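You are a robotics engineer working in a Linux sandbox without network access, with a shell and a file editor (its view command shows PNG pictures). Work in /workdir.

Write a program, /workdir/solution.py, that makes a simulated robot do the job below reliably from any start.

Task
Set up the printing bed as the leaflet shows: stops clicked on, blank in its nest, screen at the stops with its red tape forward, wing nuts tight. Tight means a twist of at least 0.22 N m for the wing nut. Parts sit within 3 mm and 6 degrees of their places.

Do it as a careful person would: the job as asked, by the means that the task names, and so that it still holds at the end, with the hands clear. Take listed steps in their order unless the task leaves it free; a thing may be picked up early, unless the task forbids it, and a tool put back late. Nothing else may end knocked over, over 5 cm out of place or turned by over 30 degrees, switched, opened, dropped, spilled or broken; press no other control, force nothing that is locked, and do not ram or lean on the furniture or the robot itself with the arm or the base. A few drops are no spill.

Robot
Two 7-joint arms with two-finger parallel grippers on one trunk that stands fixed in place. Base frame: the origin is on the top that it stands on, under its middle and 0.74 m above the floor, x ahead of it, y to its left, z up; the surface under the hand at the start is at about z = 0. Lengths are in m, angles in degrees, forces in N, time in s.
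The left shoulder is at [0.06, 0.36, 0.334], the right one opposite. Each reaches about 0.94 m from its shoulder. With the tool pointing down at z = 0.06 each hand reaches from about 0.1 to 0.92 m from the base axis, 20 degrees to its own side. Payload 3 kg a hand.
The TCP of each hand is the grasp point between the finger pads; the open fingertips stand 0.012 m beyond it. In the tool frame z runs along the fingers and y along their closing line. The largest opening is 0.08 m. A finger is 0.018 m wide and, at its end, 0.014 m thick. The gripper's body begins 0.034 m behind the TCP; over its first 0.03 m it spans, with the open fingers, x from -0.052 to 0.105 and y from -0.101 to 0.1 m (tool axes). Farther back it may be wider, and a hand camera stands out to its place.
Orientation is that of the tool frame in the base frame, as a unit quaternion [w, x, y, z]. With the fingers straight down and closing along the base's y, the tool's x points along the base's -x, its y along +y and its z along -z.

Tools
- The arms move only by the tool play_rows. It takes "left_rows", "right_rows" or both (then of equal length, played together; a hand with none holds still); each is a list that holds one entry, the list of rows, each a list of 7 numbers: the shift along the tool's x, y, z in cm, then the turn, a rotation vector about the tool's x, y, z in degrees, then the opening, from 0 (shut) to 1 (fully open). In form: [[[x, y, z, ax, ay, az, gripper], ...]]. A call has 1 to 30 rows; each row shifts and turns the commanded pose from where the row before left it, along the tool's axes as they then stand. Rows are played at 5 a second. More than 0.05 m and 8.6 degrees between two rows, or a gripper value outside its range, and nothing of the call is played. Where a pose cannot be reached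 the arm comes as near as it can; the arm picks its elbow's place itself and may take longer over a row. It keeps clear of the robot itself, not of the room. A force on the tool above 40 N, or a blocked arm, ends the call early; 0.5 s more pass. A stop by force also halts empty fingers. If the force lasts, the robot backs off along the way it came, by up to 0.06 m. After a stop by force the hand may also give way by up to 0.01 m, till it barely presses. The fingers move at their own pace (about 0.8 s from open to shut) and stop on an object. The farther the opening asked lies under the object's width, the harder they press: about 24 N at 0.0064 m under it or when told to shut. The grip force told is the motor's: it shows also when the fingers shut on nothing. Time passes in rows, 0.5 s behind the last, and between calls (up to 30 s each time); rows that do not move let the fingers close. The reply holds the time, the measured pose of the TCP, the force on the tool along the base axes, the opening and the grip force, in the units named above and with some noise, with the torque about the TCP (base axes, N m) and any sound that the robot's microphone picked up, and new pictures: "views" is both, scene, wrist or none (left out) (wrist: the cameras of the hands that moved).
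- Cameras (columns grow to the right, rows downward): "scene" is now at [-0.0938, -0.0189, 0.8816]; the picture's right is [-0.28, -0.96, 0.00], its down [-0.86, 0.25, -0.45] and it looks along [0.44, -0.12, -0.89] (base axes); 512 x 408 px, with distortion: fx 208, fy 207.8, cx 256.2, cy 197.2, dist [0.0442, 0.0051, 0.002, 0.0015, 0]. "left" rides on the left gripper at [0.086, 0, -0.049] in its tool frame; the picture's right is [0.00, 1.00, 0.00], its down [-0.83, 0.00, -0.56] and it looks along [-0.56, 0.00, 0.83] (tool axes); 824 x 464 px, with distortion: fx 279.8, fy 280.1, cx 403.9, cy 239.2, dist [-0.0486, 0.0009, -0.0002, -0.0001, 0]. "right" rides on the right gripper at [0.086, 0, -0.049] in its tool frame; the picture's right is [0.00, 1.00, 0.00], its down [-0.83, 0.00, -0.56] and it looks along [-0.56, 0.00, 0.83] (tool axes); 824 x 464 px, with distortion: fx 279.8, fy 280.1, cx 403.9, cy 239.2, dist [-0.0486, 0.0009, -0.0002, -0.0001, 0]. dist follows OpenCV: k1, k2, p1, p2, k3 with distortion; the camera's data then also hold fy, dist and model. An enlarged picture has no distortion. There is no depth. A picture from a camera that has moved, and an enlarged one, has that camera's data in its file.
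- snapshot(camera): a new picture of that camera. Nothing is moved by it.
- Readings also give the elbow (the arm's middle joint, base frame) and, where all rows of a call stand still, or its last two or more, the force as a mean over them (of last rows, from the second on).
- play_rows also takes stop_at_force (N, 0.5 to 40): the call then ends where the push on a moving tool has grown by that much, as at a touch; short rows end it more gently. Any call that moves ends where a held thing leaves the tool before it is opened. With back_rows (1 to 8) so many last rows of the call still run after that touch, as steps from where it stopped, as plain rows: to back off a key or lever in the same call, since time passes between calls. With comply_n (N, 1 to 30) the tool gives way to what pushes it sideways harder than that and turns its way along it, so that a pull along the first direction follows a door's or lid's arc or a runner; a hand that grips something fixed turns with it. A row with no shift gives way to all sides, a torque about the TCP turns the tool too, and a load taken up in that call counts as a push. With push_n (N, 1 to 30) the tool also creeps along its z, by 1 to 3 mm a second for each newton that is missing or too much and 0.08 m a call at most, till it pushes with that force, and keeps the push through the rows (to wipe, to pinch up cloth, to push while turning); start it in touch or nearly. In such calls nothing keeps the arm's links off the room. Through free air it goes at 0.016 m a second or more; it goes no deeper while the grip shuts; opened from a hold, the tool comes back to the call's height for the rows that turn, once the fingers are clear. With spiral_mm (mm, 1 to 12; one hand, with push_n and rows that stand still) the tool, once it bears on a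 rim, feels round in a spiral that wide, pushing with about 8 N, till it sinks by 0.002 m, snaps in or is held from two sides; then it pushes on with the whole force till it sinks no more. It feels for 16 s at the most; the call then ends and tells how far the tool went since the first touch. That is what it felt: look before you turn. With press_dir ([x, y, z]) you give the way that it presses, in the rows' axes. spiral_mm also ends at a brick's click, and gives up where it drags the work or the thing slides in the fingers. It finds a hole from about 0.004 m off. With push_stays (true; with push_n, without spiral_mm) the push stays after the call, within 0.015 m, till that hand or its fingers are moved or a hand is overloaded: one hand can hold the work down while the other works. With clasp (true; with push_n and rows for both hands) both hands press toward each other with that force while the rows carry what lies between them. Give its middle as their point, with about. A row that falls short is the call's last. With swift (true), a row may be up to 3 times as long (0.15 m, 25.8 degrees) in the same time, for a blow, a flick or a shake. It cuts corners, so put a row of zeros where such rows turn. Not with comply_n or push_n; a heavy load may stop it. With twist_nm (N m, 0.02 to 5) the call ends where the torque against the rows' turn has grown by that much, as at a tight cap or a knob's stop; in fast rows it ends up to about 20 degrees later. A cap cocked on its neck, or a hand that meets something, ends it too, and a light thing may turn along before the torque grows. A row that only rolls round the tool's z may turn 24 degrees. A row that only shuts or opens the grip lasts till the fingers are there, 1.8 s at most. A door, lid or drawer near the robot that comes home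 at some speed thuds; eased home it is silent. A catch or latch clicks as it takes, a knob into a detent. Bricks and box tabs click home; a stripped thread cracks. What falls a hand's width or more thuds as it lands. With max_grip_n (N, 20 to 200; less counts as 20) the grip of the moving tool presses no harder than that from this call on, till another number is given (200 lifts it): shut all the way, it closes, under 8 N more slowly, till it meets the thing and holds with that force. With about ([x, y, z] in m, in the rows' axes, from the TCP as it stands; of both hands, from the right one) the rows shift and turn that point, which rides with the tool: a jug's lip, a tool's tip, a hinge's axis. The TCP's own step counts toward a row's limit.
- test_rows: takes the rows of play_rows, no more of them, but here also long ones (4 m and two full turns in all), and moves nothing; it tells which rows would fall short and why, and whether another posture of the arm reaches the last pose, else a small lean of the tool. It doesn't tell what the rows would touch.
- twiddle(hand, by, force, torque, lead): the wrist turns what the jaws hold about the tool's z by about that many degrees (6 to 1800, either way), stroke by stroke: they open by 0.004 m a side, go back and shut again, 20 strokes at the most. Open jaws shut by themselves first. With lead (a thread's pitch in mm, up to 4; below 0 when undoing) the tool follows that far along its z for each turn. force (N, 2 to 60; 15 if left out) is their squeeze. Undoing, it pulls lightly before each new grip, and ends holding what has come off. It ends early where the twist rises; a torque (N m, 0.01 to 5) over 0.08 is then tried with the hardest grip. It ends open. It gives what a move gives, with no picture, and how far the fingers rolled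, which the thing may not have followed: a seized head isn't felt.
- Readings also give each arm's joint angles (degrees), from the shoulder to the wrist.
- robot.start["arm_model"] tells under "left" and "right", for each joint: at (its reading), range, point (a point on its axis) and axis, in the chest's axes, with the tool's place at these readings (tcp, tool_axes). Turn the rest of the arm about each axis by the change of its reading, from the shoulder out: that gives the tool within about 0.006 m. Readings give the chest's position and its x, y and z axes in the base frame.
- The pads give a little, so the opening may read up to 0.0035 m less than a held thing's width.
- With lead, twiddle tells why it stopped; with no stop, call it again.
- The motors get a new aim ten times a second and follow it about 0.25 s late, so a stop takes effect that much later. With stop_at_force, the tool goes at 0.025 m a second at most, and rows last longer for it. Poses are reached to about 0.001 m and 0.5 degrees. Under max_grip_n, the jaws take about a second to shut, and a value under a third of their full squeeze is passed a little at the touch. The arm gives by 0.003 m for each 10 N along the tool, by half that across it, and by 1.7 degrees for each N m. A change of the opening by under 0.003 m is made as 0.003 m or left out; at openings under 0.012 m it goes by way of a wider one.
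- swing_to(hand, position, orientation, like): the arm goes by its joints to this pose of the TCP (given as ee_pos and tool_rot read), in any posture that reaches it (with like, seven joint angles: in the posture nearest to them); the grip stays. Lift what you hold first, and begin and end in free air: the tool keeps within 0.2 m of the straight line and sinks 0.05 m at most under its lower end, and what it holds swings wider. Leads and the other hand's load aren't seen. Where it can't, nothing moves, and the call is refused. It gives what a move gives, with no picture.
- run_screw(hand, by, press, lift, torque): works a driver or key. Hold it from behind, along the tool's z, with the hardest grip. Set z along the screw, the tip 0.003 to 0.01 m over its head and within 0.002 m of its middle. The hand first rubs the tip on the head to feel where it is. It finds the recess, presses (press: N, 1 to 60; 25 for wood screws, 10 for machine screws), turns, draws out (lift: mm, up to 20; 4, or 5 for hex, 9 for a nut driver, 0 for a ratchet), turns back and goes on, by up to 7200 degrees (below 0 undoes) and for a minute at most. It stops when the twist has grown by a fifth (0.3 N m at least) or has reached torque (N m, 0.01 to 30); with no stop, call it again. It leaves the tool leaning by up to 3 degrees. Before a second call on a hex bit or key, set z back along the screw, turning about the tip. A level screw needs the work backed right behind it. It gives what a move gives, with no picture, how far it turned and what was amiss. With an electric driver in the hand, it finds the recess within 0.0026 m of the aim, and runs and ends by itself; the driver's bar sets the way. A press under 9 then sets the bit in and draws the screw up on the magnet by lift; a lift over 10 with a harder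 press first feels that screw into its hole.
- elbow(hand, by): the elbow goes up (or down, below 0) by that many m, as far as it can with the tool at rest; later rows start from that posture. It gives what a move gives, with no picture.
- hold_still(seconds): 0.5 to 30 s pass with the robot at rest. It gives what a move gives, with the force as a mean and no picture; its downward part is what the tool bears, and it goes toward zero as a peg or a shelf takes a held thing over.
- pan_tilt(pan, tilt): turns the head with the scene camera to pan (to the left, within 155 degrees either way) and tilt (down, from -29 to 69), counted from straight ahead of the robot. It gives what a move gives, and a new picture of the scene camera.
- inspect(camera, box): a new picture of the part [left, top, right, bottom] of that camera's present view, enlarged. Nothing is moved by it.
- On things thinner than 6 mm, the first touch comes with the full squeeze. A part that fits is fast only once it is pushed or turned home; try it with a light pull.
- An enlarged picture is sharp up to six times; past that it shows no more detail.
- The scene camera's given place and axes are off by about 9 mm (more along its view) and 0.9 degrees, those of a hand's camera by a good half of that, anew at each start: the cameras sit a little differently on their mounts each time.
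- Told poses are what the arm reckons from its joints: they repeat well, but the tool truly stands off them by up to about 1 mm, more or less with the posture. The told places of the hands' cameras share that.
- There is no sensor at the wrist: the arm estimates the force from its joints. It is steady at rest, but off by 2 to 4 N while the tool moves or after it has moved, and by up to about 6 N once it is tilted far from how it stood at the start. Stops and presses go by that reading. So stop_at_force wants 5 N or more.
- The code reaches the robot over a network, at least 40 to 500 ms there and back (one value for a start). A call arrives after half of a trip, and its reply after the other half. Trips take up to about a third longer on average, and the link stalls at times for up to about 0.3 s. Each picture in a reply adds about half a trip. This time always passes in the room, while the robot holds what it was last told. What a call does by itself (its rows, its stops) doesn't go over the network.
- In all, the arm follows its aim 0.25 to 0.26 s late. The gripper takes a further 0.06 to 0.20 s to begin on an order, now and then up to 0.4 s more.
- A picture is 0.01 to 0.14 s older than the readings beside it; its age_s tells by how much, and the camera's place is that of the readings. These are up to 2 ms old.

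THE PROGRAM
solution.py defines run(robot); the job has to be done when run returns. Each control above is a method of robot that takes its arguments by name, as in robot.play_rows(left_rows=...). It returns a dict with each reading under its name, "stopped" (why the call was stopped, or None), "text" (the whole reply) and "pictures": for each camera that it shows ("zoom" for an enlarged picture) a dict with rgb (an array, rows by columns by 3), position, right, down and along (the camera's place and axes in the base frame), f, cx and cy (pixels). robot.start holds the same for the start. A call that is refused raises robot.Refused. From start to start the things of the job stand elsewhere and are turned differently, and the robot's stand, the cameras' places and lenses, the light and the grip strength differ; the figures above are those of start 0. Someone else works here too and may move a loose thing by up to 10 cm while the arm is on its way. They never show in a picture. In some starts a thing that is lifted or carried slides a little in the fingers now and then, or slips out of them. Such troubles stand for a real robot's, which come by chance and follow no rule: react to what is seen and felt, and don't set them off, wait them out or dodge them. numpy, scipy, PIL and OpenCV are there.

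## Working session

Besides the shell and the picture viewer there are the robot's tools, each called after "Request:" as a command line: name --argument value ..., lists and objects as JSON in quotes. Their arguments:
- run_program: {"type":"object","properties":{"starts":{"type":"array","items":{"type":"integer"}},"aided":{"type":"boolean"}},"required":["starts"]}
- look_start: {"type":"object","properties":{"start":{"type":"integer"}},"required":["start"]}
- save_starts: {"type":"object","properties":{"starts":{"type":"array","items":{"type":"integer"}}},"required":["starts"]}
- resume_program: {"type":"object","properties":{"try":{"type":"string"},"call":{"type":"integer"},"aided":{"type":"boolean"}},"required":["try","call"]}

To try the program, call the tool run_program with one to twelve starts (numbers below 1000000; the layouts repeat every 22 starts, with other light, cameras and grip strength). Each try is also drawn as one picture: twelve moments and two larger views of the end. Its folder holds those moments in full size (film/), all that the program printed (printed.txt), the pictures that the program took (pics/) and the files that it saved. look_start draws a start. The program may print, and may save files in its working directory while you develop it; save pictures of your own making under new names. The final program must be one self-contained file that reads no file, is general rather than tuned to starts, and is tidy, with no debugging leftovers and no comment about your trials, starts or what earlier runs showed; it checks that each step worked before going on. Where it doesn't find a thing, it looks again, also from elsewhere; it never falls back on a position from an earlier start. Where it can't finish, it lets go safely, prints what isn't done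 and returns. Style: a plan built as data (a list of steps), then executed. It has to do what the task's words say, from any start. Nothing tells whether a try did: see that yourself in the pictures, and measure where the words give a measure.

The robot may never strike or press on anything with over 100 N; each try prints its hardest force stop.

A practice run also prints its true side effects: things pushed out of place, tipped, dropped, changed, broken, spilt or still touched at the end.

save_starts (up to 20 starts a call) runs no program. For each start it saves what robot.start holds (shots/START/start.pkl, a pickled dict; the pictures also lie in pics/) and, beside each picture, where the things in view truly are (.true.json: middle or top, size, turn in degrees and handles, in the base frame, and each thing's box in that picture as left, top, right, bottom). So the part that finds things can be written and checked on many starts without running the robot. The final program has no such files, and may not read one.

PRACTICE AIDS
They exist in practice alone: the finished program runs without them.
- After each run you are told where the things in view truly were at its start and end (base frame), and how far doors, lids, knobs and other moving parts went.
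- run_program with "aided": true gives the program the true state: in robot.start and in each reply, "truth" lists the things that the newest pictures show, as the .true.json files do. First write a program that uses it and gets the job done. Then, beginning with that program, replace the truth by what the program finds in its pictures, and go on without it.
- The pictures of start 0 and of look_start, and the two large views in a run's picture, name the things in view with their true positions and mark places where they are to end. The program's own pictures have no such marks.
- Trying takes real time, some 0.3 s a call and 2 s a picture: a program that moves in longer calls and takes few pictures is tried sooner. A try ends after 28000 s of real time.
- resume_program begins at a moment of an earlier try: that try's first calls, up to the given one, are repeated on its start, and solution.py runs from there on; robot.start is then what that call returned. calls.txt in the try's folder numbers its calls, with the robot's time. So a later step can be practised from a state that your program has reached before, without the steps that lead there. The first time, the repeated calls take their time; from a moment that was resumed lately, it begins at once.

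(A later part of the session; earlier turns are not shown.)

```bash
cd /workdir; cat src/40_arm.py src/50_plan.py
```

```text
# ---------------------------------------------------------------- the arms

class Trouble(Exception):
    """Something did not go as planned; the step is to be taken up afresh."""


class GiveUp(Exception):
    """The job cannot be finished."""


class Chain:
    """An arm's kinematics, for many postures at once."""

    def __init__(self, model, chest):
        self.zero = np.radians(model["at"])
        self.low, self.high = np.radians(model["range"]).T
        self.points = moved(chest, model["point"])
        self.axes = np.array(model["axis"]) @ chest[:3, :3].T
        self.axes /= np.linalg.norm(self.axes, axis=1, keepdims=True)
        self.tool = shift(*moved(chest, model["tcp"]))
        self.tool[:3, :3] = Rotation.from_matrix(chest[:3, :3] @ np.array(model["tool_axes"]).T).as_matrix()

    def forward(self, joints):
        pose = np.tile(np.eye(4), (len(joints), 1, 1))
        points, axes = [], []
        for k, (point, axis) in enumerate(zip(self.points, self.axes)):
            points.append(pose[:, :3, :3] @ point + pose[:, :3, 3])
            axes.append(pose[:, :3, :3] @ axis)
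            angle, cross = (joints[:, k] - self.zero[k])[:, None, None], np.cross(np.eye(3), axis)
            link = np.tile(np.eye(4), (len(joints), 1, 1))
            link[:, :3, :3] += np.sin(angle) * cross + (1 - np.cos(angle)) * (cross @ cross)
            link[:, :3, 3] = point - link[:, :3, :3] @ point
            pose = pose @ link
        return pose @ self.tool, np.stack(points, 1), np.stack(axes, 1)

    def solve(self, goals, joints, rounds, pull=0.0):
        """Postures near the given ones that reach the goals, and which of them do."""
        margin = np.radians(3)
        for k in range(rounds + 1):
            tool, points, axes = self.forward(joints)
            twist = Rotation.from_matrix(goals[:, :3, :3] @ tool[:, :3, :3].transpose(0, 2, 1)).as_rotvec()
            error = np.c_[goals[:, :3, 3] - tool[:, :3, 3], 0.3 * twist]
            if k == rounds:
                return joints, np.linalg.norm(error, axis=1) < 1.5 * MM
            rates = np.concatenate([np.cross(axes, tool[:, None, :3, 3] - points), 0.3 * axes], 2)
            wish = -joints * [0, 0, 1, 0, 1, 0, 0] * pull * (k < rounds - 5)
            error -= np.einsum("nji,nj->ni", rates, wish)
            gains = np.linalg.solve(rates.transpose(0, 2, 1) @ rates + 4e-4 * np.eye(6), error[..., None])
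            step = wish + (rates @ gains)[..., 0]
            step *= np.minimum(1, 0.5 / (np.abs(step).max(1, keepdims=True) + 1e-9))
            joints = np.clip(joints + step, self.low + margin, self.high - margin)

    def rolled(self, goals, joints):
        """The postures with the last joint alone turned toward the goals."""
        tool, _, axes = self.forward(joints)
        twist = Rotation.from_matrix(goals[:, :3, :3] @ tool[:, :3, :3].transpose(0, 2, 1)).as_rotvec()
        return joints + (twist * axes[:, 6]).sum(1)[:, None] * np.eye(7)[6]

    def seeds(self, goals):
        """Postures to begin from for each goal: elbow up or out to either side, wrist wound either way or flipped."""
        reach = goals[:, :3, 3] - 0.2 * goals[:, :3, 2] - self.points[0]
        heading = np.degrees(np.arctan2(reach[:, 1], reach[:, 0])) * self.axes[0, 2]
        arms = [[-0.7 * swivel, lean, swivel, 135, 0.5 * swivel, 55]
                for swivel, lean in ((0, 0), (-35, 0), (35, 0), (-75, 30), (75, 30), (-75, -50), (75, -50))]
        arms += [[-40 * side, 0, 65 * side, 160, 150 * side, -20] for side in SIDES]
        kinds = np.array([[*joints, roll] for joints in arms for roll in (-150, -45, 60)])
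        return np.radians(kinds + heading[:, None, None] * np.eye(7)[0])

    def strain(self, joints):
        """A cost for joints near their ends, for twisted links and for a tightly folded elbow."""
        room = np.minimum(joints - self.low, self.high - joints)
        twisted = 0.25 * (joints[:, [2, 4]] ** 2).sum(1) + 4 * (np.abs(joints[:, 4]) > np.radians(105))
        folded = 2 * np.exp((np.degrees(joints[:, 3]) - 160) / 5)
        return 3 * np.exp(-room / np.radians(8)).sum(1) + twisted + folded

    def balls(self, joints):
        """Centres and radii of balls that cover the arm: the first seven its pedestal."""
        tool, points, axes = self.forward(joints)
        shoulder, upper, elbow, wrist, flange = (points[:, k] for k in (0, 2, 3, 4, 6))
        fore = axes[:, 4] * np.sign(((wrist - elbow) * axes[:, 4]).sum(1))[:, None]
        along = tool[:, :3, 2]
        balls = [(shoulder - [0, 0, drop], r) for drop, r in ((0.3, 0.08), (0.23, 0.07), (0.15, 0.065), (0.07, 0.07))]
        balls += [(shoulder + axes[:, 1] * side, 0.065) for side in (-0.065, 0, 0.065)]
        balls += [(shoulder + (upper - shoulder) * k, 0.062) for k in (0.35, 0.65, 0.95)]
        balls += [(elbow + axes[:, 3] * side, 0.065) for side in (-0.05, 0.05)]
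        balls += [(wrist - fore * back, 0.068) for back in (0.3, 0.2, 0.1)]
        balls += [(wrist, 0.075), (flange - along * 0.13, 0.055), (flange - along * 0.04, 0.06)]
        return np.stack([b for b, _ in balls], 1), np.array([r for _, r in balls])


class Arm:
    """`pose` is where the tool was last read, `aim` where it was last sent."""

    def __init__(self, robot, name):
        start = robot.start
        self.robot, self.name, self.heard = robot, name, ""
        chest = shift(*start["chest position"])
        chest[:3, :3] = np.array(start["chest axes"]).T
        self.chain = Chain(start["arm_model"][name], chest)
        self.read(start)
        self.aim, self.opening = self.pose, self.width
        self.lens = start["pictures"][name]
        self.mount, self.fix = inverse(self.pose) @ told_pose(self.lens), np.eye(4)
        self.home = tool_at((0.38, self.chain.points[0, 1], 0.6), 0, 20)
        seed = self.chain.seeds(self.home[None])[:, 1]
        self.home_joints = self.chain.solve(self.home[None], seed, 40, pull=0.05)[0][0]

    def read(self, reply):
        w, x, y, z = reply[f"{self.name}_tool_rot"]
        self.pose = shift(*reply[f"{self.name}_ee_pos"])
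        self.pose[:3, :3] = Rotation.from_quat([x, y, z, w]).as_matrix()
        self.joints = np.radians(reply[f"{self.name}_joint angles"])
        self.width = reply[f"{self.name}_gripper_width"]
        self.force, self.twist = np.array(reply[f"{self.name}_wrist_force"]), reply[f"{self.name}_wrist_torque"][2]
        self.heard += "".join(line for line in reply["text"].splitlines() if line.startswith("heard"))
        return reply

    def row(self, step=np.eye(4), opening=None):
        values = step_of(step)
        opening = self.opening if opening is None else opening
        return [*(values[:3] * 100).tolist(), *np.degrees(values[3:]).tolist(), float(np.clip(opening / 0.08, 0, 1))]

    def line(self, start, goal, stride=0.04, degrees=8.0):
        """Rows that lead straight from one pose to another."""
        distance, angle = apart(start, goal)
        count = max(1, int(np.ceil(max(distance / stride, angle / degrees))))
        whole = step_of(inverse(start) @ goal)
        poses = [nudge(whole * k / count) for k in range(count + 1)]
        return [self.row(inverse(a) @ b) for a, b in zip(poses, poses[1:])]

    def roll(self, degrees, lead=0.0):
        """Rows that turn the tool about its z, and follow a thread with this lead."""
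        count = int(abs(degrees) / 22) + 1
        return [self.row(shift(z=lead * degrees / 360 / count) @ turn(Z, degrees / count))] * count

    def follow(self, reply, aim):
        """Takes in the reply to a move toward this aim."""
        self.read(reply)
        self.aim = self.pose if reply["stopped"] else aim
        if "left the tool" in (reply["stopped"] or ""):
            raise Trouble(f"the {self.name} hand has lost its hold")
        return reply

    def play(self, rows, **options):
        for k in range(0, len(rows), 30):
            aim = self.aim
            for row in rows[k:k + 30]:
                aim = aim @ nudge(np.r_[np.array(row[:3]) / 100, np.radians(row[3:6])])
            reply = self.robot.play_rows(**{f"{self.name}_rows": [rows[k:k + 30]]}, views="none", **options)
            if self.follow(reply, aim)["stopped"]:
                break
        return reply

    def move(self, goal, stride=0.04, **options):
        return self.play(self.line(self.aim, goal, stride), **options)

    def creep(self, goal, **options):
        """A short move that allows for how far the tool stands off its aim."""
        return self.move(goal @ inverse(self.pose) @ self.aim, 0.01, **options)

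    def reach(self, goal, stride=0.04):
        """A move that has to arrive."""
        self.move(goal, stride)
        distance, angle = apart(self.pose, goal)
        if distance > 4 * MM or angle > 3:
            self.aim = self.pose
            raise Trouble(f"the {self.name} hand was held up")

    def ease(self, goal):
        """A move in small steps that ends where the tool falls behind; returns whether it got there."""
        way = (goal - self.aim)[:3, 3]
        way /= np.linalg.norm(way) + 1e-9
        for row in self.line(self.aim, goal, 2 * MM):
            if self.play([row])["stopped"] or (self.aim - self.pose)[:3, 3] @ way > 2 * MM:
                return False
        return True

    def skim(self, height):
        """Sinks toward this height, and lifts off again whatever the fingertips have come to bear on."""
        bias = (self.aim - self.pose)[2, 3]
        self.move(raised(self.aim, height - self.pose[2, 3]), 0.6 * MM)
        self.move(raised(self.aim, (self.pose - self.aim)[2, 3] + bias + 0.5 * MM))

    def feel(self):
        """Feels round for the way down under a part that bears on a rim, and pushes the part in lightly."""
        self.play([self.row()] * 2, push_n=8, spiral_mm=3, press_dir=(-self.aim[2, :3]).tolist())
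        self.aim = self.pose

    def let_go(self, opening):
        """Takes any push or pull off the part, then opens the jaws."""
        self.move(raised(self.aim, (self.pose - self.aim)[2, 3]), 2 * MM)
        self.grip(opening)

    def grip(self, opening):
        self.opening = opening
        return self.play([self.row()] * 2)

    def rest(self, seconds=0.5):
        return self.read(self.robot.hold_still(seconds=seconds))

    def reaches(self, poses):
        rows = [self.row(inverse(a) @ b) for a, b in zip([self.aim, *poses], poses)]
        return "short" not in self.robot.test_rows(**{f"{self.name}_rows": [rows]})["text"]

    def swing(self, goal, joints):
        """One swing by the joints; returns whether the robot took it on."""
        x, y, z, w = Rotation.from_matrix(goal[:3, :3]).as_quat().tolist()
        try:
            reply = self.robot.swing_to(hand=self.name, position=goal[:3, 3].tolist(), orientation=[w, x, y, z],
                                        like=np.degrees(joints).tolist())
        except self.robot.Refused:
            return False
        if self.follow(reply, goal)["stopped"]:
            raise Trouble(f"the {self.name} arm was stopped on its way")
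        return True

    def glide(self, start, end, goal=None):
        """Goes from one posture to another, in swings so short that the robot picks no way round of its own."""
        tools = self.chain.forward(np.linspace(start, end, 13))[0]
        goal, points = tools[-1] if goal is None else goal, tools[:, :3, 3]
        stray = np.linalg.norm(points - np.linspace(points[0], points[-1], 13), axis=1).max()
        sink = points[[0, -1], 2].min() - points[:, 2].min()
        if stray < 0.15 and sink < 0.04 and self.swing(goal, end):
            return
        if np.abs(end - start).max() < np.radians(20):
            return self.reach(goal)
        self.glide(start, (start + end) / 2)
        self.glide((start + end) / 2, end, goal)

    def view(self, picture):
        """The picture with the tool's pose at its taking; the fingers hide what is behind them."""
        view = View(picture, self.fix)
        view.tool = view.told @ inverse(self.mount)
        view.blockers = [(Shape(hand_shape(max(self.width - 2 * MM, 0)).solids[:6]), view.tool)]
        return view

    def look(self):
        return self.view(self.robot.snapshot(camera=self.name)["pictures"][self.name])

    def look_at(self, points):
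        """An enlarged picture of these points."""
        lens = View(self.lens)
        pixels = lens.pixels(moved(inverse(self.pose @ self.mount @ self.fix), points))
        low, high = np.clip(pixels.min(0) - 10, 0, lens.size), np.clip(pixels.max(0) + 10, 0, lens.size)
        span = max(*((high - low) / lens.size), 1 / 5) * lens.size
        if span[0] > 0.8 * lens.size[0]:
            return self.look()
        corner = np.clip((low + high - span) / 2, 0, lens.size - span)
        frame = np.r_[corner, corner + span].astype(int).tolist()
        return self.view(self.robot.inspect(camera=self.name, box=frame)["pictures"]["zoom"])


# ---------------------------------------------------------------- choosing postures

MAST = np.array([[-0.005, 0, z] for z in np.arange(0.02, 0.9, 0.06)])
PILLARS = np.array([[0.06, 0.36, 0.101], [0.06, -0.36, 0.101], [-0.005, 0, 0.036]])  # x, y, radius kept clear


class Room:
    """All that the hands and arms have to keep clear of: the bench, boxes round known bodies, and the rest."""

    def __init__(self, bodies, land=None):
        self.land = land
        backs, halves = [inverse(shift(z=-0.5))], [[3, 3, 0.5]]
        for shape, pose in bodies + ([(land.walls, np.eye(4))] if land else []):
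            for solid in shape.solids:
                low, high = solid.corners.min(0), solid.corners.max(0)
                backs.append(inverse(pose @ shift(*(low + high) / 2)))
                halves.append((high - low) / 2)
        self.backs, self.halves = np.array(backs), np.array(halves)

    def gaps(self, points):
        """Each point's distance from the nearest thing."""
        low, high = points.reshape(-1, 3).min(0), points.reshape(-1, 3).max(0)
        near = self.to_boxes((low + high) / 2, slice(None)) < np.linalg.norm(high - low) / 2 + 0.15
        near[0] = True
        gaps = self.to_boxes(points, near).min(-1)
        return np.minimum(gaps, self.land.gaps(points)) if self.land else gaps

    def to_boxes(self, points, chosen):
        backs = self.backs[chosen]
        local = points @ backs[:, :3, :3].reshape(-1, 3).T + backs[:, :3, 3].ravel()
        beyond = np.abs(local.reshape(*points.shape[:-1], -1, 3)) - self.halves[chosen]
        return np.linalg.norm(np.maximum(beyond, 0), axis=-1) + np.minimum(beyond.max(-1), 0)


def skin(solids, spacing):
    """Points on the faces of these solids' bounding boxes."""
    points = []
    for solid in solids:
        low, high = solid.corners.min(0), solid.corners.max(0)
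        grid = np.array(list(itertools.product(*(np.linspace(a, b, int((b - a) / spacing) + 2)
                                                 for a, b in zip(low, high)))))
        points.append(grid[(np.isclose(grid, low) | np.isclose(grid, high)).any(1)])
    return np.vstack(points)


@functools.lru_cache(maxsize=None)
def hand_skin(opening):
    solids = hand_shape(opening).solids
    return skin(solids[:4], 6 * MM), skin(solids[4:], 14 * MM)


def crowding(gaps, least, fade):
    """A cost that grows as the gaps close, and is endless under the least one."""
    return np.where(gaps < least, np.inf, np.exp(-np.maximum(gaps - least, 0) / fade))


def carried(poses, points):
    return points @ poses[:, :3, :3].transpose(0, 2, 1) + poses[:, None, :3, 3]


def to_pillars(points):
    return (np.linalg.norm(points[..., None, :2] - PILLARS[:, :2], axis=-1) - PILLARS[:, 2]).min()


def hand_cost(room, pose, opening):
    """How near the hand comes to things and the robot; the fingertips may all but touch what they stand over."""
    fingers, body = (moved(pose, points) for points in hand_skin(opening))
    to_robot = min(to_pillars(pose[:3, 3]) - 25 * MM, to_pillars(fingers), to_pillars(body))
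    fingers[:, 2] = np.maximum(fingers[:, 2] + 0.5 * MM, fingers[:, 2].min() + 0.8 * MM)
    return float(2 * crowding(room.gaps(fingers).min(), 0.3 * MM, 3 * MM)
                 + 3 * crowding(room.gaps(body).min(), 3 * MM, 8 * MM)
                 + 5 * crowding(to_robot, -1 * MM, 6 * MM))


def arm_gaps(arm, other, room, joints):
    """How far these postures stay beyond a safe distance from the rest of the robot, the arm itself and the room."""
    centres, radii = arm.chain.balls(joints)
    tool = arm.chain.forward(joints)[0]
    hand = carried(tool, np.array([[0, -75, -65], [0, 0, -65], [0, 75, -65], [90, 0, -68], [0, 0, -5]]) * MM)
    parts, sizes = np.concatenate([centres[:, 7:], hand], 1), np.r_[radii[7:], 0.04, 0.045, 0.04, 0.03, 0.025]
    far_centres, far_radii = other.chain.balls(other.home_joints[None])
    fixed = np.vstack([far_centres[0], MAST, moved(other.home, [0, 0, -0.05])])
    fixed_sizes = np.r_[far_radii[:7], far_radii[7:] + 0.03, np.full(len(MAST), 0.045), 0.14]
    to_robot = np.linalg.norm(parts[:, :, None] - fixed, axis=3) - sizes[:, None] - fixed_sizes
    to_self = np.linalg.norm(parts[:, 8:, None] - centres[:, None, :9], axis=3) - sizes[8:, None] - radii[:9]
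    to_room = room.gaps(centres[:, 7:]) - radii[7:] - np.r_[[0.04] * 6, [0.01] * 5]
    return np.c_[to_robot.min((1, 2)), to_self.min((1, 2)), to_room.min(1)]


def arm_cost(arm, other, room, joints):
    return arm.chain.strain(joints) + 3 * crowding(arm_gaps(arm, other, room, joints), 0, 0.015).sum(1)


def postures(arm, other, room, paths):
    """For each path of poses, the cost of the best way to follow it and the posture to begin in."""
    seeds = arm.chain.seeds(paths[:, -1])
    count = seeds.shape[1]
    goals = np.repeat(paths, count, 0)
    joints, fine = arm.chain.solve(goals[:, -1], seeds.reshape(-1, 7), 25, pull=0.02)
    cost = np.where(fine, 0.0, np.inf)
    for k in reversed(range(paths.shape[1])):
        live = np.flatnonzero(np.isfinite(cost))
        if len(live):
            joints[live], fine = arm.chain.solve(goals[live, k], arm.chain.rolled(goals[live, k], joints[live]), 6)
            here = np.where(fine, arm_cost(arm, other, room, joints[live]), np.inf)
            cost[live] = np.maximum(cost[live], here)
    cost = (cost + 0.05 * np.abs(joints - arm.joints).max(1)).reshape(-1, count)
    return cost.min(1), joints.reshape(-1, count, 7)[np.arange(len(paths)), cost.argmin(1)]


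def route(arm, other, room, end, load):
    """The postures to pass from the present one to the end, so that the arm, the hand and the load stay clear."""
    tips = np.array([[0, y, 12] for y in range(-54, 55, 18)]) * MM
    points = np.vstack([hand_skin(0.08)[1][::5], tips, *load])

    def gaps(joints):
        to_room = room.gaps(carried(arm.chain.forward(joints)[0], points)).min() / 2 - 0.022
        return np.r_[arm_gaps(arm, other, room, joints).min(0), to_room]

    def shortfall(stops):
        return max((least - gaps(np.linspace(a, b, 30))).max() for a, b in zip(stops, stops[1:]))

    ends = np.array([arm.joints, end])
    least, highs = np.minimum(gaps(ends), 0) - 1 * MM, arm.chain.forward(ends)[0]
    highs[:, 2, 3] = np.maximum(highs[:, 2, 3], 0.4)
    (up, over), home = arm.chain.solve(highs, ends, 15)[0], arm.home_joints
    aside = (home + ends.sum(0)) / 3 + np.random.default_rng(0).normal(0, 0.5, (60, 7))
    vias = [[], [up], [over], [home], [up, over], [up, home], [home, over], [up, home, over]]
    vias += [[joints] for joints in np.clip(aside, arm.chain.low + 0.1, arm.chain.high - 0.1)]
    routes = [[arm.joints, *via, end] for via in vias]
    best = next((stops for stops in routes if shortfall(stops) <= 0), None) or min(routes, key=shortfall)
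    if shortfall(best) > 0.012:
        raise Trouble(f"the {arm.name} arm finds no clear way")
    return best
```

```bash
cd /workdir; cat src/60_crew.py src/70_hands.py
```

```text
# ---------------------------------------------------------------- moving about and keeping track

def hover(pose, height=0.14):
    """Above a pose, and a little back along the fingers if these lean."""
    back = Z - 0.5 * pose[:3, 2]
    return shift(*back / back[2] * height) @ pose


def approach(pose, gap=0.04):
    """The way to a pose from free air."""
    return [hover(raised(pose, gap), 0.1), raised(pose, gap), pose]


def around(point, radius):
    return point[0] - radius, point[0] + radius, point[1] - radius, point[1] + radius


class Bench:
    """The two arms and what is known of the bench."""

    def __init__(self, robot):
        self.arms = [Arm(robot, "left"), Arm(robot, "right")]
        self.skilled = []
        self.bed, self.built, self.land = None, BED, None
        self.loose, self.mounted, self.fixed = [], [], []
        self.overviews, self.met, self.shunned = [], [], []

    def other(self, arm):
        return self.arms[arm is self.arms[0]]

    def parts(self, but=None):
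        bed = [] if self.bed is None else [(self.built, self.bed)]
        return bed + [(thing.kind.shape, thing.pose) for thing in self.loose if thing is not but]

    def bodies(self, but=None):
        return self.parts(but) + self.fixed

    def room(self, but=None):
        return Room(self.bodies(but), self.land)

    def rate(self, arm, paths, openings, but=None):
        """The cost of each path, which begins in free air, and the posture to begin it in."""
        room, paths = self.room(but), np.array(paths)
        cost = np.array([max(hand_cost(room, pose, opening) for pose in path[min(1, len(path) - 1):])
                         for path, opening in zip(paths, np.broadcast_to(openings, len(paths)))])
        joints, live = np.zeros((len(paths), 7)), np.isfinite(cost)
        if live.any():
            strain, joints[live] = postures(arm, self.other(arm), room, paths[live])
            cost[live] += strain
        failures = np.array([sum(hand is arm and np.all(np.less(apart(pose, path[-1]), (0.02, 12)))
                                 for hand, pose in self.shunned) for path in paths])
        return cost + np.where(failures > 2, np.inf, 4 * failures), joints

    def rise(self, arm):
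        """Straight up out of the work, then on into free air."""
        missing = 0.17 - arm.aim[2, 3]
        if missing > 0.02:
            first = raised(arm.aim, min(0.04, missing / 2))
            arm.play(arm.line(arm.aim, first, 0.02) + arm.line(first, hover(first, 0.17 - first[2, 3])))

    def go(self, arm, pose, joints, load=()):
        """Out of the work, and through free air to a pose."""
        self.rise(arm)
        stops = route(arm, self.other(arm), self.room(), joints, load)
        for start, end in zip(stops, stops[1:]):
            arm.glide(start, end, pose if end is stops[-1] else None)

    def park(self, arm):
        if apart(arm.aim, arm.home)[0] > 0.01:
            self.go(arm, arm.home, arm.home_joints)

    def travel(self, arm, pose, joints, load=()):
        self.park(self.other(arm))
        self.go(arm, pose, joints, load)

    def come_over(self, arm, path, joints, load=()):
        """To the beginning of a path, making sure that the rest of it is in reach."""
        self.shunned.append((arm, path[-1]))
        self.travel(arm, path[0], joints, load)
        if not arm.reaches(path[1:]):
            raise Trouble(f"the {arm.name} hand would fall short")
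        self.shunned.pop()

    def visit(self, arms, poses):
        """Takes whichever arm suits best to the pose that suits it best; returns that arm or None."""
        rated = [(cost, joints, arm, pose) for arm in arms
                 for cost, joints, pose in zip(*self.rate(arm, [[pose] for pose in poses], 0.08), poses)]
        cost, joints, arm, pose = min(rated, key=lambda entry: entry[0])
        try:
            if np.isfinite(cost):
                self.travel(arm, pose, joints)
                arm.rest()
                return arm
        except Trouble:
            pass
        return None

    # ---- the bed

    def spot_bed(self, view, area):
        for _, point, yaw in sightings(view, BEDS, area, 0.3)[:3]:
            guess = flat(point[0], point[1], yaw) @ at(0, -12, 0)
            fit = Fit([view], self.built, guess, reaches=(16, 12, 8, 5, 3, 2))
            if fit.quality > BEDS.sure:
                self.bed = fit.pose
                return True
        return False

    def find_bed(self):
        area = (0.05, 0.75, -1.0, 1.0)
        for arm in self.arms:
            self.park(arm)
        if any(self.spot_bed(arm.look(), area) for arm in self.arms):
            return
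        for y in (0, 0.45, -0.45):
            arm = self.visit(self.arms, [tool_at((0.36, y, 0.45), 0, 20)])
            if arm and self.spot_bed(arm.look(), area):
                return
        raise Trouble("the bed is not to be seen")

    def learn_camera(self, arm):
        """Looks at the bed from several sides, to learn how the camera truly sits on this hand."""
        views, mounts, middle = [], [], moved(self.bed, [0, 0.012, 0.03])
        for yaw, pitch, distance in ((0, 34, 0.27), (-70, -8, 0.24), (0, -8, 0.22), (70, -8, 0.24), (170, 20, 0.22)):
            poses = []
            for swerve in (0, -25, 25):
                tool = tool_at((0, 0, 0), yaw + swerve, pitch)
                camera = tool @ arm.mount
                poses.append(shift(*middle - distance * camera[:3, 2] - camera[:3, 3]) @ tool)
            if self.visit([arm], [raised(pose, max(0, 0.17 - pose[2, 3])) for pose in poses]):
                views.append(arm.look())
                mounts.append(step_of(inverse(arm.pose @ arm.mount) @ views[-1].told))
        if len(views) >= 2:
            bed, fix, quality = calibrate(views, self.bed, 1.5 * MM if self.skilled else 20 * MM)
            if quality > 0.45:
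                arm.mount, arm.fix = arm.mount @ nudge(np.mean(mounts, 0)), fix
                self.bed = flat(*bed[:2, 3], yaw_of(bed))
                self.skilled.append(arm)

    def refit_bed(self, views, others=()):
        """The bed's pose as these views show it, for it is loose; as last seen, if the other bodies hide it."""
        others, spread = [*others, *self.bodies()[1:]], np.array([0.01, 0.01, 0.001, 0.004, 0.004, 0.1])
        fits = [Fit(views, self.built, self.bed, spread, reaches, others=others)
                for reaches in ((4, 2.5, 1.2, 0.7), (10, 6, 4, 2.5, 1.2, 0.7))]
        fit = max(fits, key=QUALITY)
        if min(fit.bared, fits[0].bared) < 0.07:
            return self.bed
        if fit.quality < 0.3:
            return None
        self.bed = flat(*fit.pose[:2, 3], yaw_of(fit.pose))
        return fit.pose

    # ---- the loose parts

    def supports(self, view, kind, point, yaw):
        """Frames on the known surfaces that would bear a thing which shows at the point."""
        room, eye, frames = Room(self.bodies()), view.pose[:3, 3], []
        feet = np.array([[a * kind.patch[0], b * kind.patch[1], 0] for a in (0, -1, 1) for b in (0, -1, 1)]) * MM
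        for level in (0, BLOCK, PLATE, PLATE + 5, PADS + 1, RAIL + 0.5, RAIL + 10.7):
            x, y, _ = eye + (point - eye) * (eye[2] - (level + kind.patch[2]) * MM) / (eye[2] - point[2])
            frame = flat(x, y, yaw, level * MM)
            under, over = room.gaps(moved(frame, [feet - 1 * MM * Z, feet + 2 * MM * Z]))
            if ((under < 0.6 * MM) & (over > 0)).any() or kind is BLANKS and level == BLOCK:
                frames.append(frame)
        return [frame for frame in frames if to_pillars(frame[:3, 3]) > -5 * MM]

    def close_look(self, arm, thing):
        size = np.hypot(*thing.kind.patch[:2]) * MM + 12 * MM
        return arm.look_at(np.vstack([moved(thing.base, circle(0, 0, 0, size, 8)), thing.corners]))

    def spares(self, kind):
        return [thing for thing in self.loose if thing.kind is kind]

    def places(self, kind):
        """Where the known parts of this kind are, loose or on the bed."""
        return ([thing.pose for thing in self.spares(kind)]
                + [self.bed @ seat for other, seat in self.mounted if other is kind])

    def is_known(self, kind, frame):
        return any(np.linalg.norm((pose - frame)[:2, 3]) < 15 * MM for pose in self.places(kind))

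    def scan(self, arm, kinds, area, least):
        """Adds the parts of these kinds that the arm's camera shows in the area."""
        view = arm.look()
        for kind in kinds:
            for _, point, yaw in sightings(view, kind, area, least, self.parts()[least < 0.4:])[:6]:
                frames = self.supports(view, kind, point, yaw)
                if len(self.places(kind)) == kind.number or not frames or self.is_known(kind, frames[0]):
                    continue
                close = self.close_look(arm, Thing(kind, kind.lies[0], frames[0]))
                thing = recognise(close, kind, frames, self.bodies())
                if thing.quality > (kind.sure if least > 0.1 else SURE) and not self.is_known(kind, thing.frame):
                    self.loose.append(thing)
                    self.met.append((kind.shape, thing.pose))
        return view

    def lookouts(self, wide):
        """Poses that overlook the bench round the bed."""
        middle = self.bed[1, 3]
        stands = [(0.35, middle + side, 0.38, 0) for side in (0.28, 0, -0.3)]
        if wide:
            stands += [(0.3, middle + side, 0.3, yaw)
                       for side, yaw in ((0.2, 180), (-0.25, 180), (-0.5, 0), (0.42, 0))]
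        return [[tool_at(stand[:3], stand[3] + swerve, 22) for swerve in (0, -20, 20)] for stand in stands]

    def search_area(self):
        return 0.0, 0.72, self.bed[1, 3] - 0.66, self.bed[1, 3] + 0.62

    def survey(self):
        for _ in range(3):
            if not self.skilled:
                self.find_bed()
                for arm in sorted(self.arms, key=lambda arm: abs(arm.home[1, 3] - self.bed[1, 3])):
                    self.learn_camera(arm)
        if not self.skilled:
            raise GiveUp("neither camera shows the bed well")
        self.met.append((BED, self.bed))
        for poses in self.lookouts(wide=False):
            arm = self.visit(self.skilled, poses)
            if arm:
                self.overviews.append(self.scan(arm, PARTS, self.search_area(), 0.5))
        self.land = Land(self.overviews, self.met)

    def seek(self, kind, near):
        """Looks for a part of this kind, first round the given point, ever less choosy about its colour."""
        known = len(self.spares(kind))
        for least, wide in ((0.5, False), (0.2, True), (0.07, True)):
            for poses in sorted(self.lookouts(wide), key=lambda poses: abs(poses[0][1, 3] - near[1])):
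                arm = self.visit(self.skilled, poses)
                if arm:
                    self.scan(arm, [kind], self.search_area(), least)
                if len(self.spares(kind)) > known:
                    self.land = Land(self.overviews, self.met)
                    return True
        return False


# ---------------------------------------------------------------- picking up and putting down

class Way(NamedTuple):
    cost: float
    arm: Arm
    thing: Thing
    grasp: Grasp
    joints: np.ndarray


class Load:
    """A part in a hand; `pose` is its pose in the tool's frame, and `meant` the one that the grasp was to give."""

    def __init__(self, arm, thing, grasp):
        self.arm, self.kind, self.lie, self.grasp = arm, thing.kind, thing.lie, grasp
        self.pose, self.meant = inverse(arm.pose) @ thing.pose, inverse(grasp.tool) @ thing.lie.pose
        self.use, self.setbacks, self.shows = grasp.use, 0, True

    @property
    def corners(self):
        return moved(self.pose, self.kind.shape.corners)

    @property
    def tilt(self):
        """How far it has turned in the pads, about their closing line, in degrees."""
        return float(np.degrees(step_of(self.pose @ inverse(self.meant))[4]))

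    def is_lost(self):
        return self.arm.width < 2 * MM


def way_in(step, bed, yaw, held):
    """The tool's poses that lead a held part into its seat."""
    return [bed @ at(*offset) @ step.seat @ turn(Z, yaw) @ inverse(held) for offset in step.way_in]


class Hands(Bench):
    """Takes the loose parts up, and sets them down where and as they can be taken better."""

    IN_HAND = np.array([0.003, 0.0003, 0.003, 0.02, 0.1, 0.02])
    HIGH, LOW = 0.1, 0.035

    def __init__(self, robot):
        super().__init__(robot)
        self.load, self.detours, self.misses, self.headroom = None, 0, 0, self.HIGH

    def stoop(self, step):
        """Where no hand can come over a seat from high above, the hands are to come in low."""
        if self.headroom == self.LOW:
            raise GiveUp(f"no hand reaches the place of the {step.name}")
        self.headroom = self.LOW
        raise Trouble("the place cannot be reached from high above")

    def seatings(self, arm, step, helds):
        """For each pose in the hand and each turn of the seat: the cost, the first posture and the path.

        The path begins where the part leaves the camera a view of the bed.
        """
        paths = []
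        for held, yaw in itertools.product(helds, step.turns):
            poses = way_in(step, self.bed, yaw, held)
            aside = shift(*1.5 * (poses[0] @ held - poses[0])[:2, 3])
            above = hover(poses[0], self.headroom)
            paths.append([aside @ above, above, poses[0], raised(poses[-1], 1 * MM)])
        paths = np.array(paths)
        _, first, which = np.unique(paths.round(3).reshape(len(paths), -1) + 0.0, True, True, axis=0)
        cost, joints = self.rate(arm, paths[first], step.release * MM)
        shape = len(helds), len(step.turns)
        return cost[which].reshape(shape), joints[which].reshape(*shape, 7), paths.reshape(*shape, -1, 4, 4)

    def handicaps(self, step):
        """For each arm and grasp, what seating the part costs beyond the cheapest way."""
        lie = step.kind.lies[0]
        grasps = [grasp for grasp in lie.grasps if grasp.use == "fit"]
        helds = [inverse(grasp.tool) @ lie.pose for grasp in grasps]
        costs = {(arm, id(grasp)): cost for arm in self.skilled
                 for grasp, cost in zip(grasps, self.seatings(arm, step, helds)[0].min(1))}
        least = min(costs.values())
        if not np.isfinite(least):
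            self.stoop(step)
        return {key: cost - least for key, cost in costs.items()}

    def ways(self, pairs, handicaps, but=None):
        """The feasible ways to take a thing up by its grasp, with what it costs to bring it to its seat."""
        ways, onward = [], {"right": 2.0, "tip": 2.0, "shunt": 6.0 + 4 * self.detours}
        for arm in self.skilled if pairs else []:
            cost, joints = self.rate(arm, [approach(thing.frame @ grasp.tool) for thing, grasp in pairs],
                                     [grasp.gape for _, grasp in pairs], but)
            cost += [grasp.cost + (onward.get(grasp.use) or handicaps[arm, id(grasp)]) for _, grasp in pairs]
            ways += [Way(c, arm, *pair, j) for c, pair, j in zip(cost, pairs, joints) if np.isfinite(c)]
        return ways

    def fetch(self, step):
        if len(self.places(step.kind)) < step.kind.number:
            self.seek(step.kind, self.bed[:3, 3])
        if not self.spares(step.kind):
            raise GiveUp(f"no {step.kind.name} is to be seen")
        handicaps = self.handicaps(step)
        for grasps in (Thing.grasps, Thing.snatches):
            ways = [way for thing in self.spares(step.kind)
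                    for way in self.ways([(thing, grasp) for grasp in grasps(thing)], handicaps, but=thing)]
            if ways:
                return self.take(*min(ways, key=lambda way: way.cost)[1:])
        self.loose.remove(self.spares(step.kind)[0])
        self.misses += 1
        raise (GiveUp if self.misses > 5 else Trouble)(f"no hand can take the {step.kind.name} where it lies")

    def locate(self, arm, thing, closely):
        """The thing as it lies now; if that is not as it was, the plan is off."""
        kind, others = thing.kind, self.bodies(thing)
        view = self.close_look(arm, thing)
        found = max((settle([view], thing, (*rough, 3, 2, 1.2, 0.7), others, give)
                     for rough in ((), (8, 5)) for give in (0, 0.5 * MM)), key=QUALITY)
        nearby = [at(x, y, 0) @ thing.base for x in (-4, 4) for y in (-4, 4)]
        for frames, enough in (([thing.base], SURE + 0.05 if closely else 1), (nearby, SURE + 0.05)):
            if found.quality < enough:
                rival = recognise(view, kind, frames, others)
                found = rival if rival.quality > found.quality + 0.05 else oriented([view], found, others)
        self.loose.remove(thing)
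        if found.quality < SURE:
            self.rise(arm)
            count = len(self.loose)
            self.scan(arm, [kind], around(thing.frame[:3, 3], 0.16), 0.4)
            self.loose[count:] = [as_known(other, thing) for other in self.loose[count:]]
            raise Trouble(f"the {kind.name} is not where it was")
        found = as_known(found, thing)
        self.loose.append(found)
        distance, angle = apart(thing.frame, found.frame)
        if found.lie.grasps is not thing.lie.grasps or distance > 8 * MM or angle > 12:
            raise Trouble(f"the {kind.name} lies otherwise than it seemed")
        return found

    def take(self, arm, thing, grasp, joints):
        self.come_over(arm, approach(thing.frame @ grasp.tool), joints)
        arm.grip(grasp.gape)
        thing = self.locate(arm, thing, closely=False)
        self.shunned.append((arm, thing.frame @ grasp.tool))
        arm.reach(raised(thing.frame @ grasp.tool, 0.04), 0.03)
        thing = self.locate(arm, thing, closely=True)
        goal = thing.frame @ grasp.tool
        arm.creep(raised(goal, 0.02))
        arm.creep(goal, stop_at_force=12)
        if apart(arm.pose, goal)[0] > 2.5 * MM:
            raise Trouble(f"the fingers met something on the way to the {thing.kind.name}")
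        if grasp.dip:
            arm.skim(goal[2, 3] - grasp.dip)
        load = Load(arm, thing, grasp)
        if arm.grip(0)["stopped"]:
            arm.grip(0)
        least = 8 * MM if grasp.use == "shunt" else grasp.width - 4 * MM
        if not least < arm.width < grasp.width + 2.5 * MM:
            arm.grip(grasp.gape)
            raise Trouble(f"the fingers did not close on the {thing.kind.name} as they should")
        if thing.base[2, 3] > (PLATE - 2) * MM and not arm.ease(raised(arm.aim, 0.026)):
            arm.let_go(grasp.gape)
            raise Trouble(f"the {thing.kind.name} is caught on the bed")
        self.shunned.pop()
        self.loose.remove(thing)
        self.load = load
        if thing.kind is BLANKS and abs(thing.base[2, 3] - BLOCK * MM) < 1 * MM:
            self.fixed.append((WOOD, thing.base))
        self.rise(arm)
        self.mind_load()

    def mind_load(self, view=None):
        """Sees how the part sits in the fingers; it may have slid in them or out of them."""
        load = self.load
        arm, shape = load.arm, load.kind.shape
        if load.is_lost():
            raise Trouble(f"the {load.kind.name} has slipped out of the fingers")
        view = view or arm.look_at(moved(arm.pose @ load.pose, shape.corners * 1.3))

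        def fitted(start, reaches):
            return Fit([view], shape, view.tool @ start, self.IN_HAND, reaches, view.tool, self.bodies())

        fit = fitted(load.pose, (3, 2, 1.2, 0.6, 0.4))
        if fit.quality < 0.5 or apart(fit.pose, view.tool @ load.pose)[0] > 2 * MM:
            starts = [at(x, 0, z) @ turn(Y, tilt) @ load.pose
                      for x in (-5, 0, 5) for z in (0, 6) for tilt in (-15, 0, 15)]
            start = max((fitted(start, (4, 2.5, 1.2)) for start in [*starts, load.meant]), key=QUALITY)
            fit = max(fit, fitted(inverse(view.tool) @ start.pose, (1.2, 0.6, 0.4)), key=QUALITY)
        load.shows = fit.quality > 0.3
        if load.shows:
            load.pose = inverse(view.tool) @ fit.pose
        if load.use == "fit" and (not load.shows or abs(load.tilt) > 12):
            load.use = "shunt"
            raise Trouble(f"the {load.kind.name} sits badly in the fingers")
        return fit.pose

    def free_spots(self, arm, radius):
        """Bare places on the bench within this arm's reach, some of them handy for it and some for the other."""
        points = ground((0.1, 0.66, self.bed[1, 3] - 0.6, self.bed[1, 3] + 0.6), 0.01, 4 * MM)
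        space = 0.01 * ndimage.distance_transform_edt(np.pad(self.room().gaps(points) > 3.5 * MM, 1))[1:-1, 1:-1]
        own, far = (np.linalg.norm((points - hand.chain.points[0])[..., :2], axis=2) for hand in (arm, self.other(arm)))
        merit = 3 * np.minimum(space - radius, 0.09) - 0.3 * np.linalg.norm(points - self.bed[:3, 3], axis=2)
        merit[(space < radius + 0.025) | (points[..., 0] < 0.2) | (np.minimum(own, far) < 0.24) | (own > 0.8)] = -np.inf
        spots = []
        for spread in [own, np.maximum(own, far)] * 4:
            if np.isfinite(merit.max()):
                best = np.unravel_index((merit - np.abs(spread - 0.42)).argmax(), merit.shape)
                spots.append(points[best] * [1, 1, 0])
                merit[np.linalg.norm(points - spots[-1], axis=2) < 0.07] = -np.inf
        return spots

    def landing(self, spot, yaw):
        """The tool's pose that sets the load down on the spot, and the thing that then rests there."""
        load = self.load
        lie = {"right": load.kind.lies[0], "tip": STOP_ON_SIDE}.get(load.use, load.lie)
        tool = tool_at((0, 0, 0), yaw, np.clip(load.grasp.pitch - load.tilt, -30, 45))
        lowest = min(moved(tool, load.corners)[:, 2].min(), moved(tool, hand_skin(0.0)[0])[:, 2].min() - 0.8 * MM)
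        middle = moved(tool, load.corners.mean(0))
        tool = shift(*spot[:2] - middle[:2], 0.2 * MM - lowest) @ tool
        spins = ROUND if load.use == "tip" else [0]
        frame = max((tool @ load.pose @ turn(Z, spin) @ inverse(lie.pose) for spin in spins), key=lambda f: f[2, 2])
        return tool, Thing(load.kind, lie, flat(*frame[:2, 3], yaw_of(frame)))

    def put_down(self, step):
        """Sets the load down, upright if it was taken for that, where it can best be taken again."""
        load = self.load
        arm, gape = load.arm, load.grasp.gape
        radius = np.hypot(*load.kind.patch[:2]) * MM
        choices = [(spot, yaw) for spot in self.free_spots(arm, radius) for yaw in ROUND]
        if not choices:
            raise Trouble("there is no room on the bench")
        tools, things = zip(*(self.landing(*choice) for choice in choices))
        cost, joints = self.rate(arm, [approach(tool) for tool in tools], gape)
        best = (np.argsort(cost.reshape(-1, len(ROUND)))[:, :4] + np.arange(0, len(cost), len(ROUND))[:, None]).ravel()
        pairs = [(things[k], grasp) for k in best for grasp in things[k].grasps()
                 if grasp.use != "shunt" and np.isfinite(cost[k])]
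        ways = self.ways(pairs, self.handicaps(step))
        onward = [min([20] + [way.cost for way in ways if way.thing is things[k]]) for k in best]
        chosen = best[np.argmin(cost[best] + onward)]
        if not np.isfinite(cost[chosen]):
            raise Trouble("no bare place is in reach")
        self.come_over(arm, approach(tools[chosen]), joints[chosen], load.corners)
        arm.rest()
        if load.setbacks < 6:
            self.check_bare(arm, choices[chosen][0], radius + 0.02)
        arm.reach(raised(tools[chosen], 0.035), 0.03)
        self.mind_load()
        tool, thing = self.landing(*choices[chosen])
        arm.creep(raised(tool, 0.008 if load.shows else 0.03))
        arm.ease(raised(arm.aim, tool[2, 3] - arm.pose[2, 3]))
        arm.let_go(gape)
        self.load, self.detours = None, self.detours + 1
        self.loose.append(thing)
        self.rise(arm)

    def check_bare(self, arm, spot, radius):
        view, corners = arm.look(), self.load.corners / MM
        held = Shape([box(*np.c_[corners.min(0) - 8, corners.max(0) + 8].ravel()), box(*[-30, 30] * 3)])
        points = ground(around(spot, radius), CELL, 0)
        tone, shown = from_above(view, points, self.bodies())
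        shown &= ~view.blocked(points.reshape(-1, 3), [(held, view.tool)]).reshape(shown.shape)
        strange = ndimage.binary_opening(shown & (evidence("bench", tone) < 0.1), np.ones((4, 4), bool))
        if strange.any():
            self.fixed.append((PATCH, shift(*points[strange].mean(0))))
            raise Trouble("something lies on the chosen place")
```

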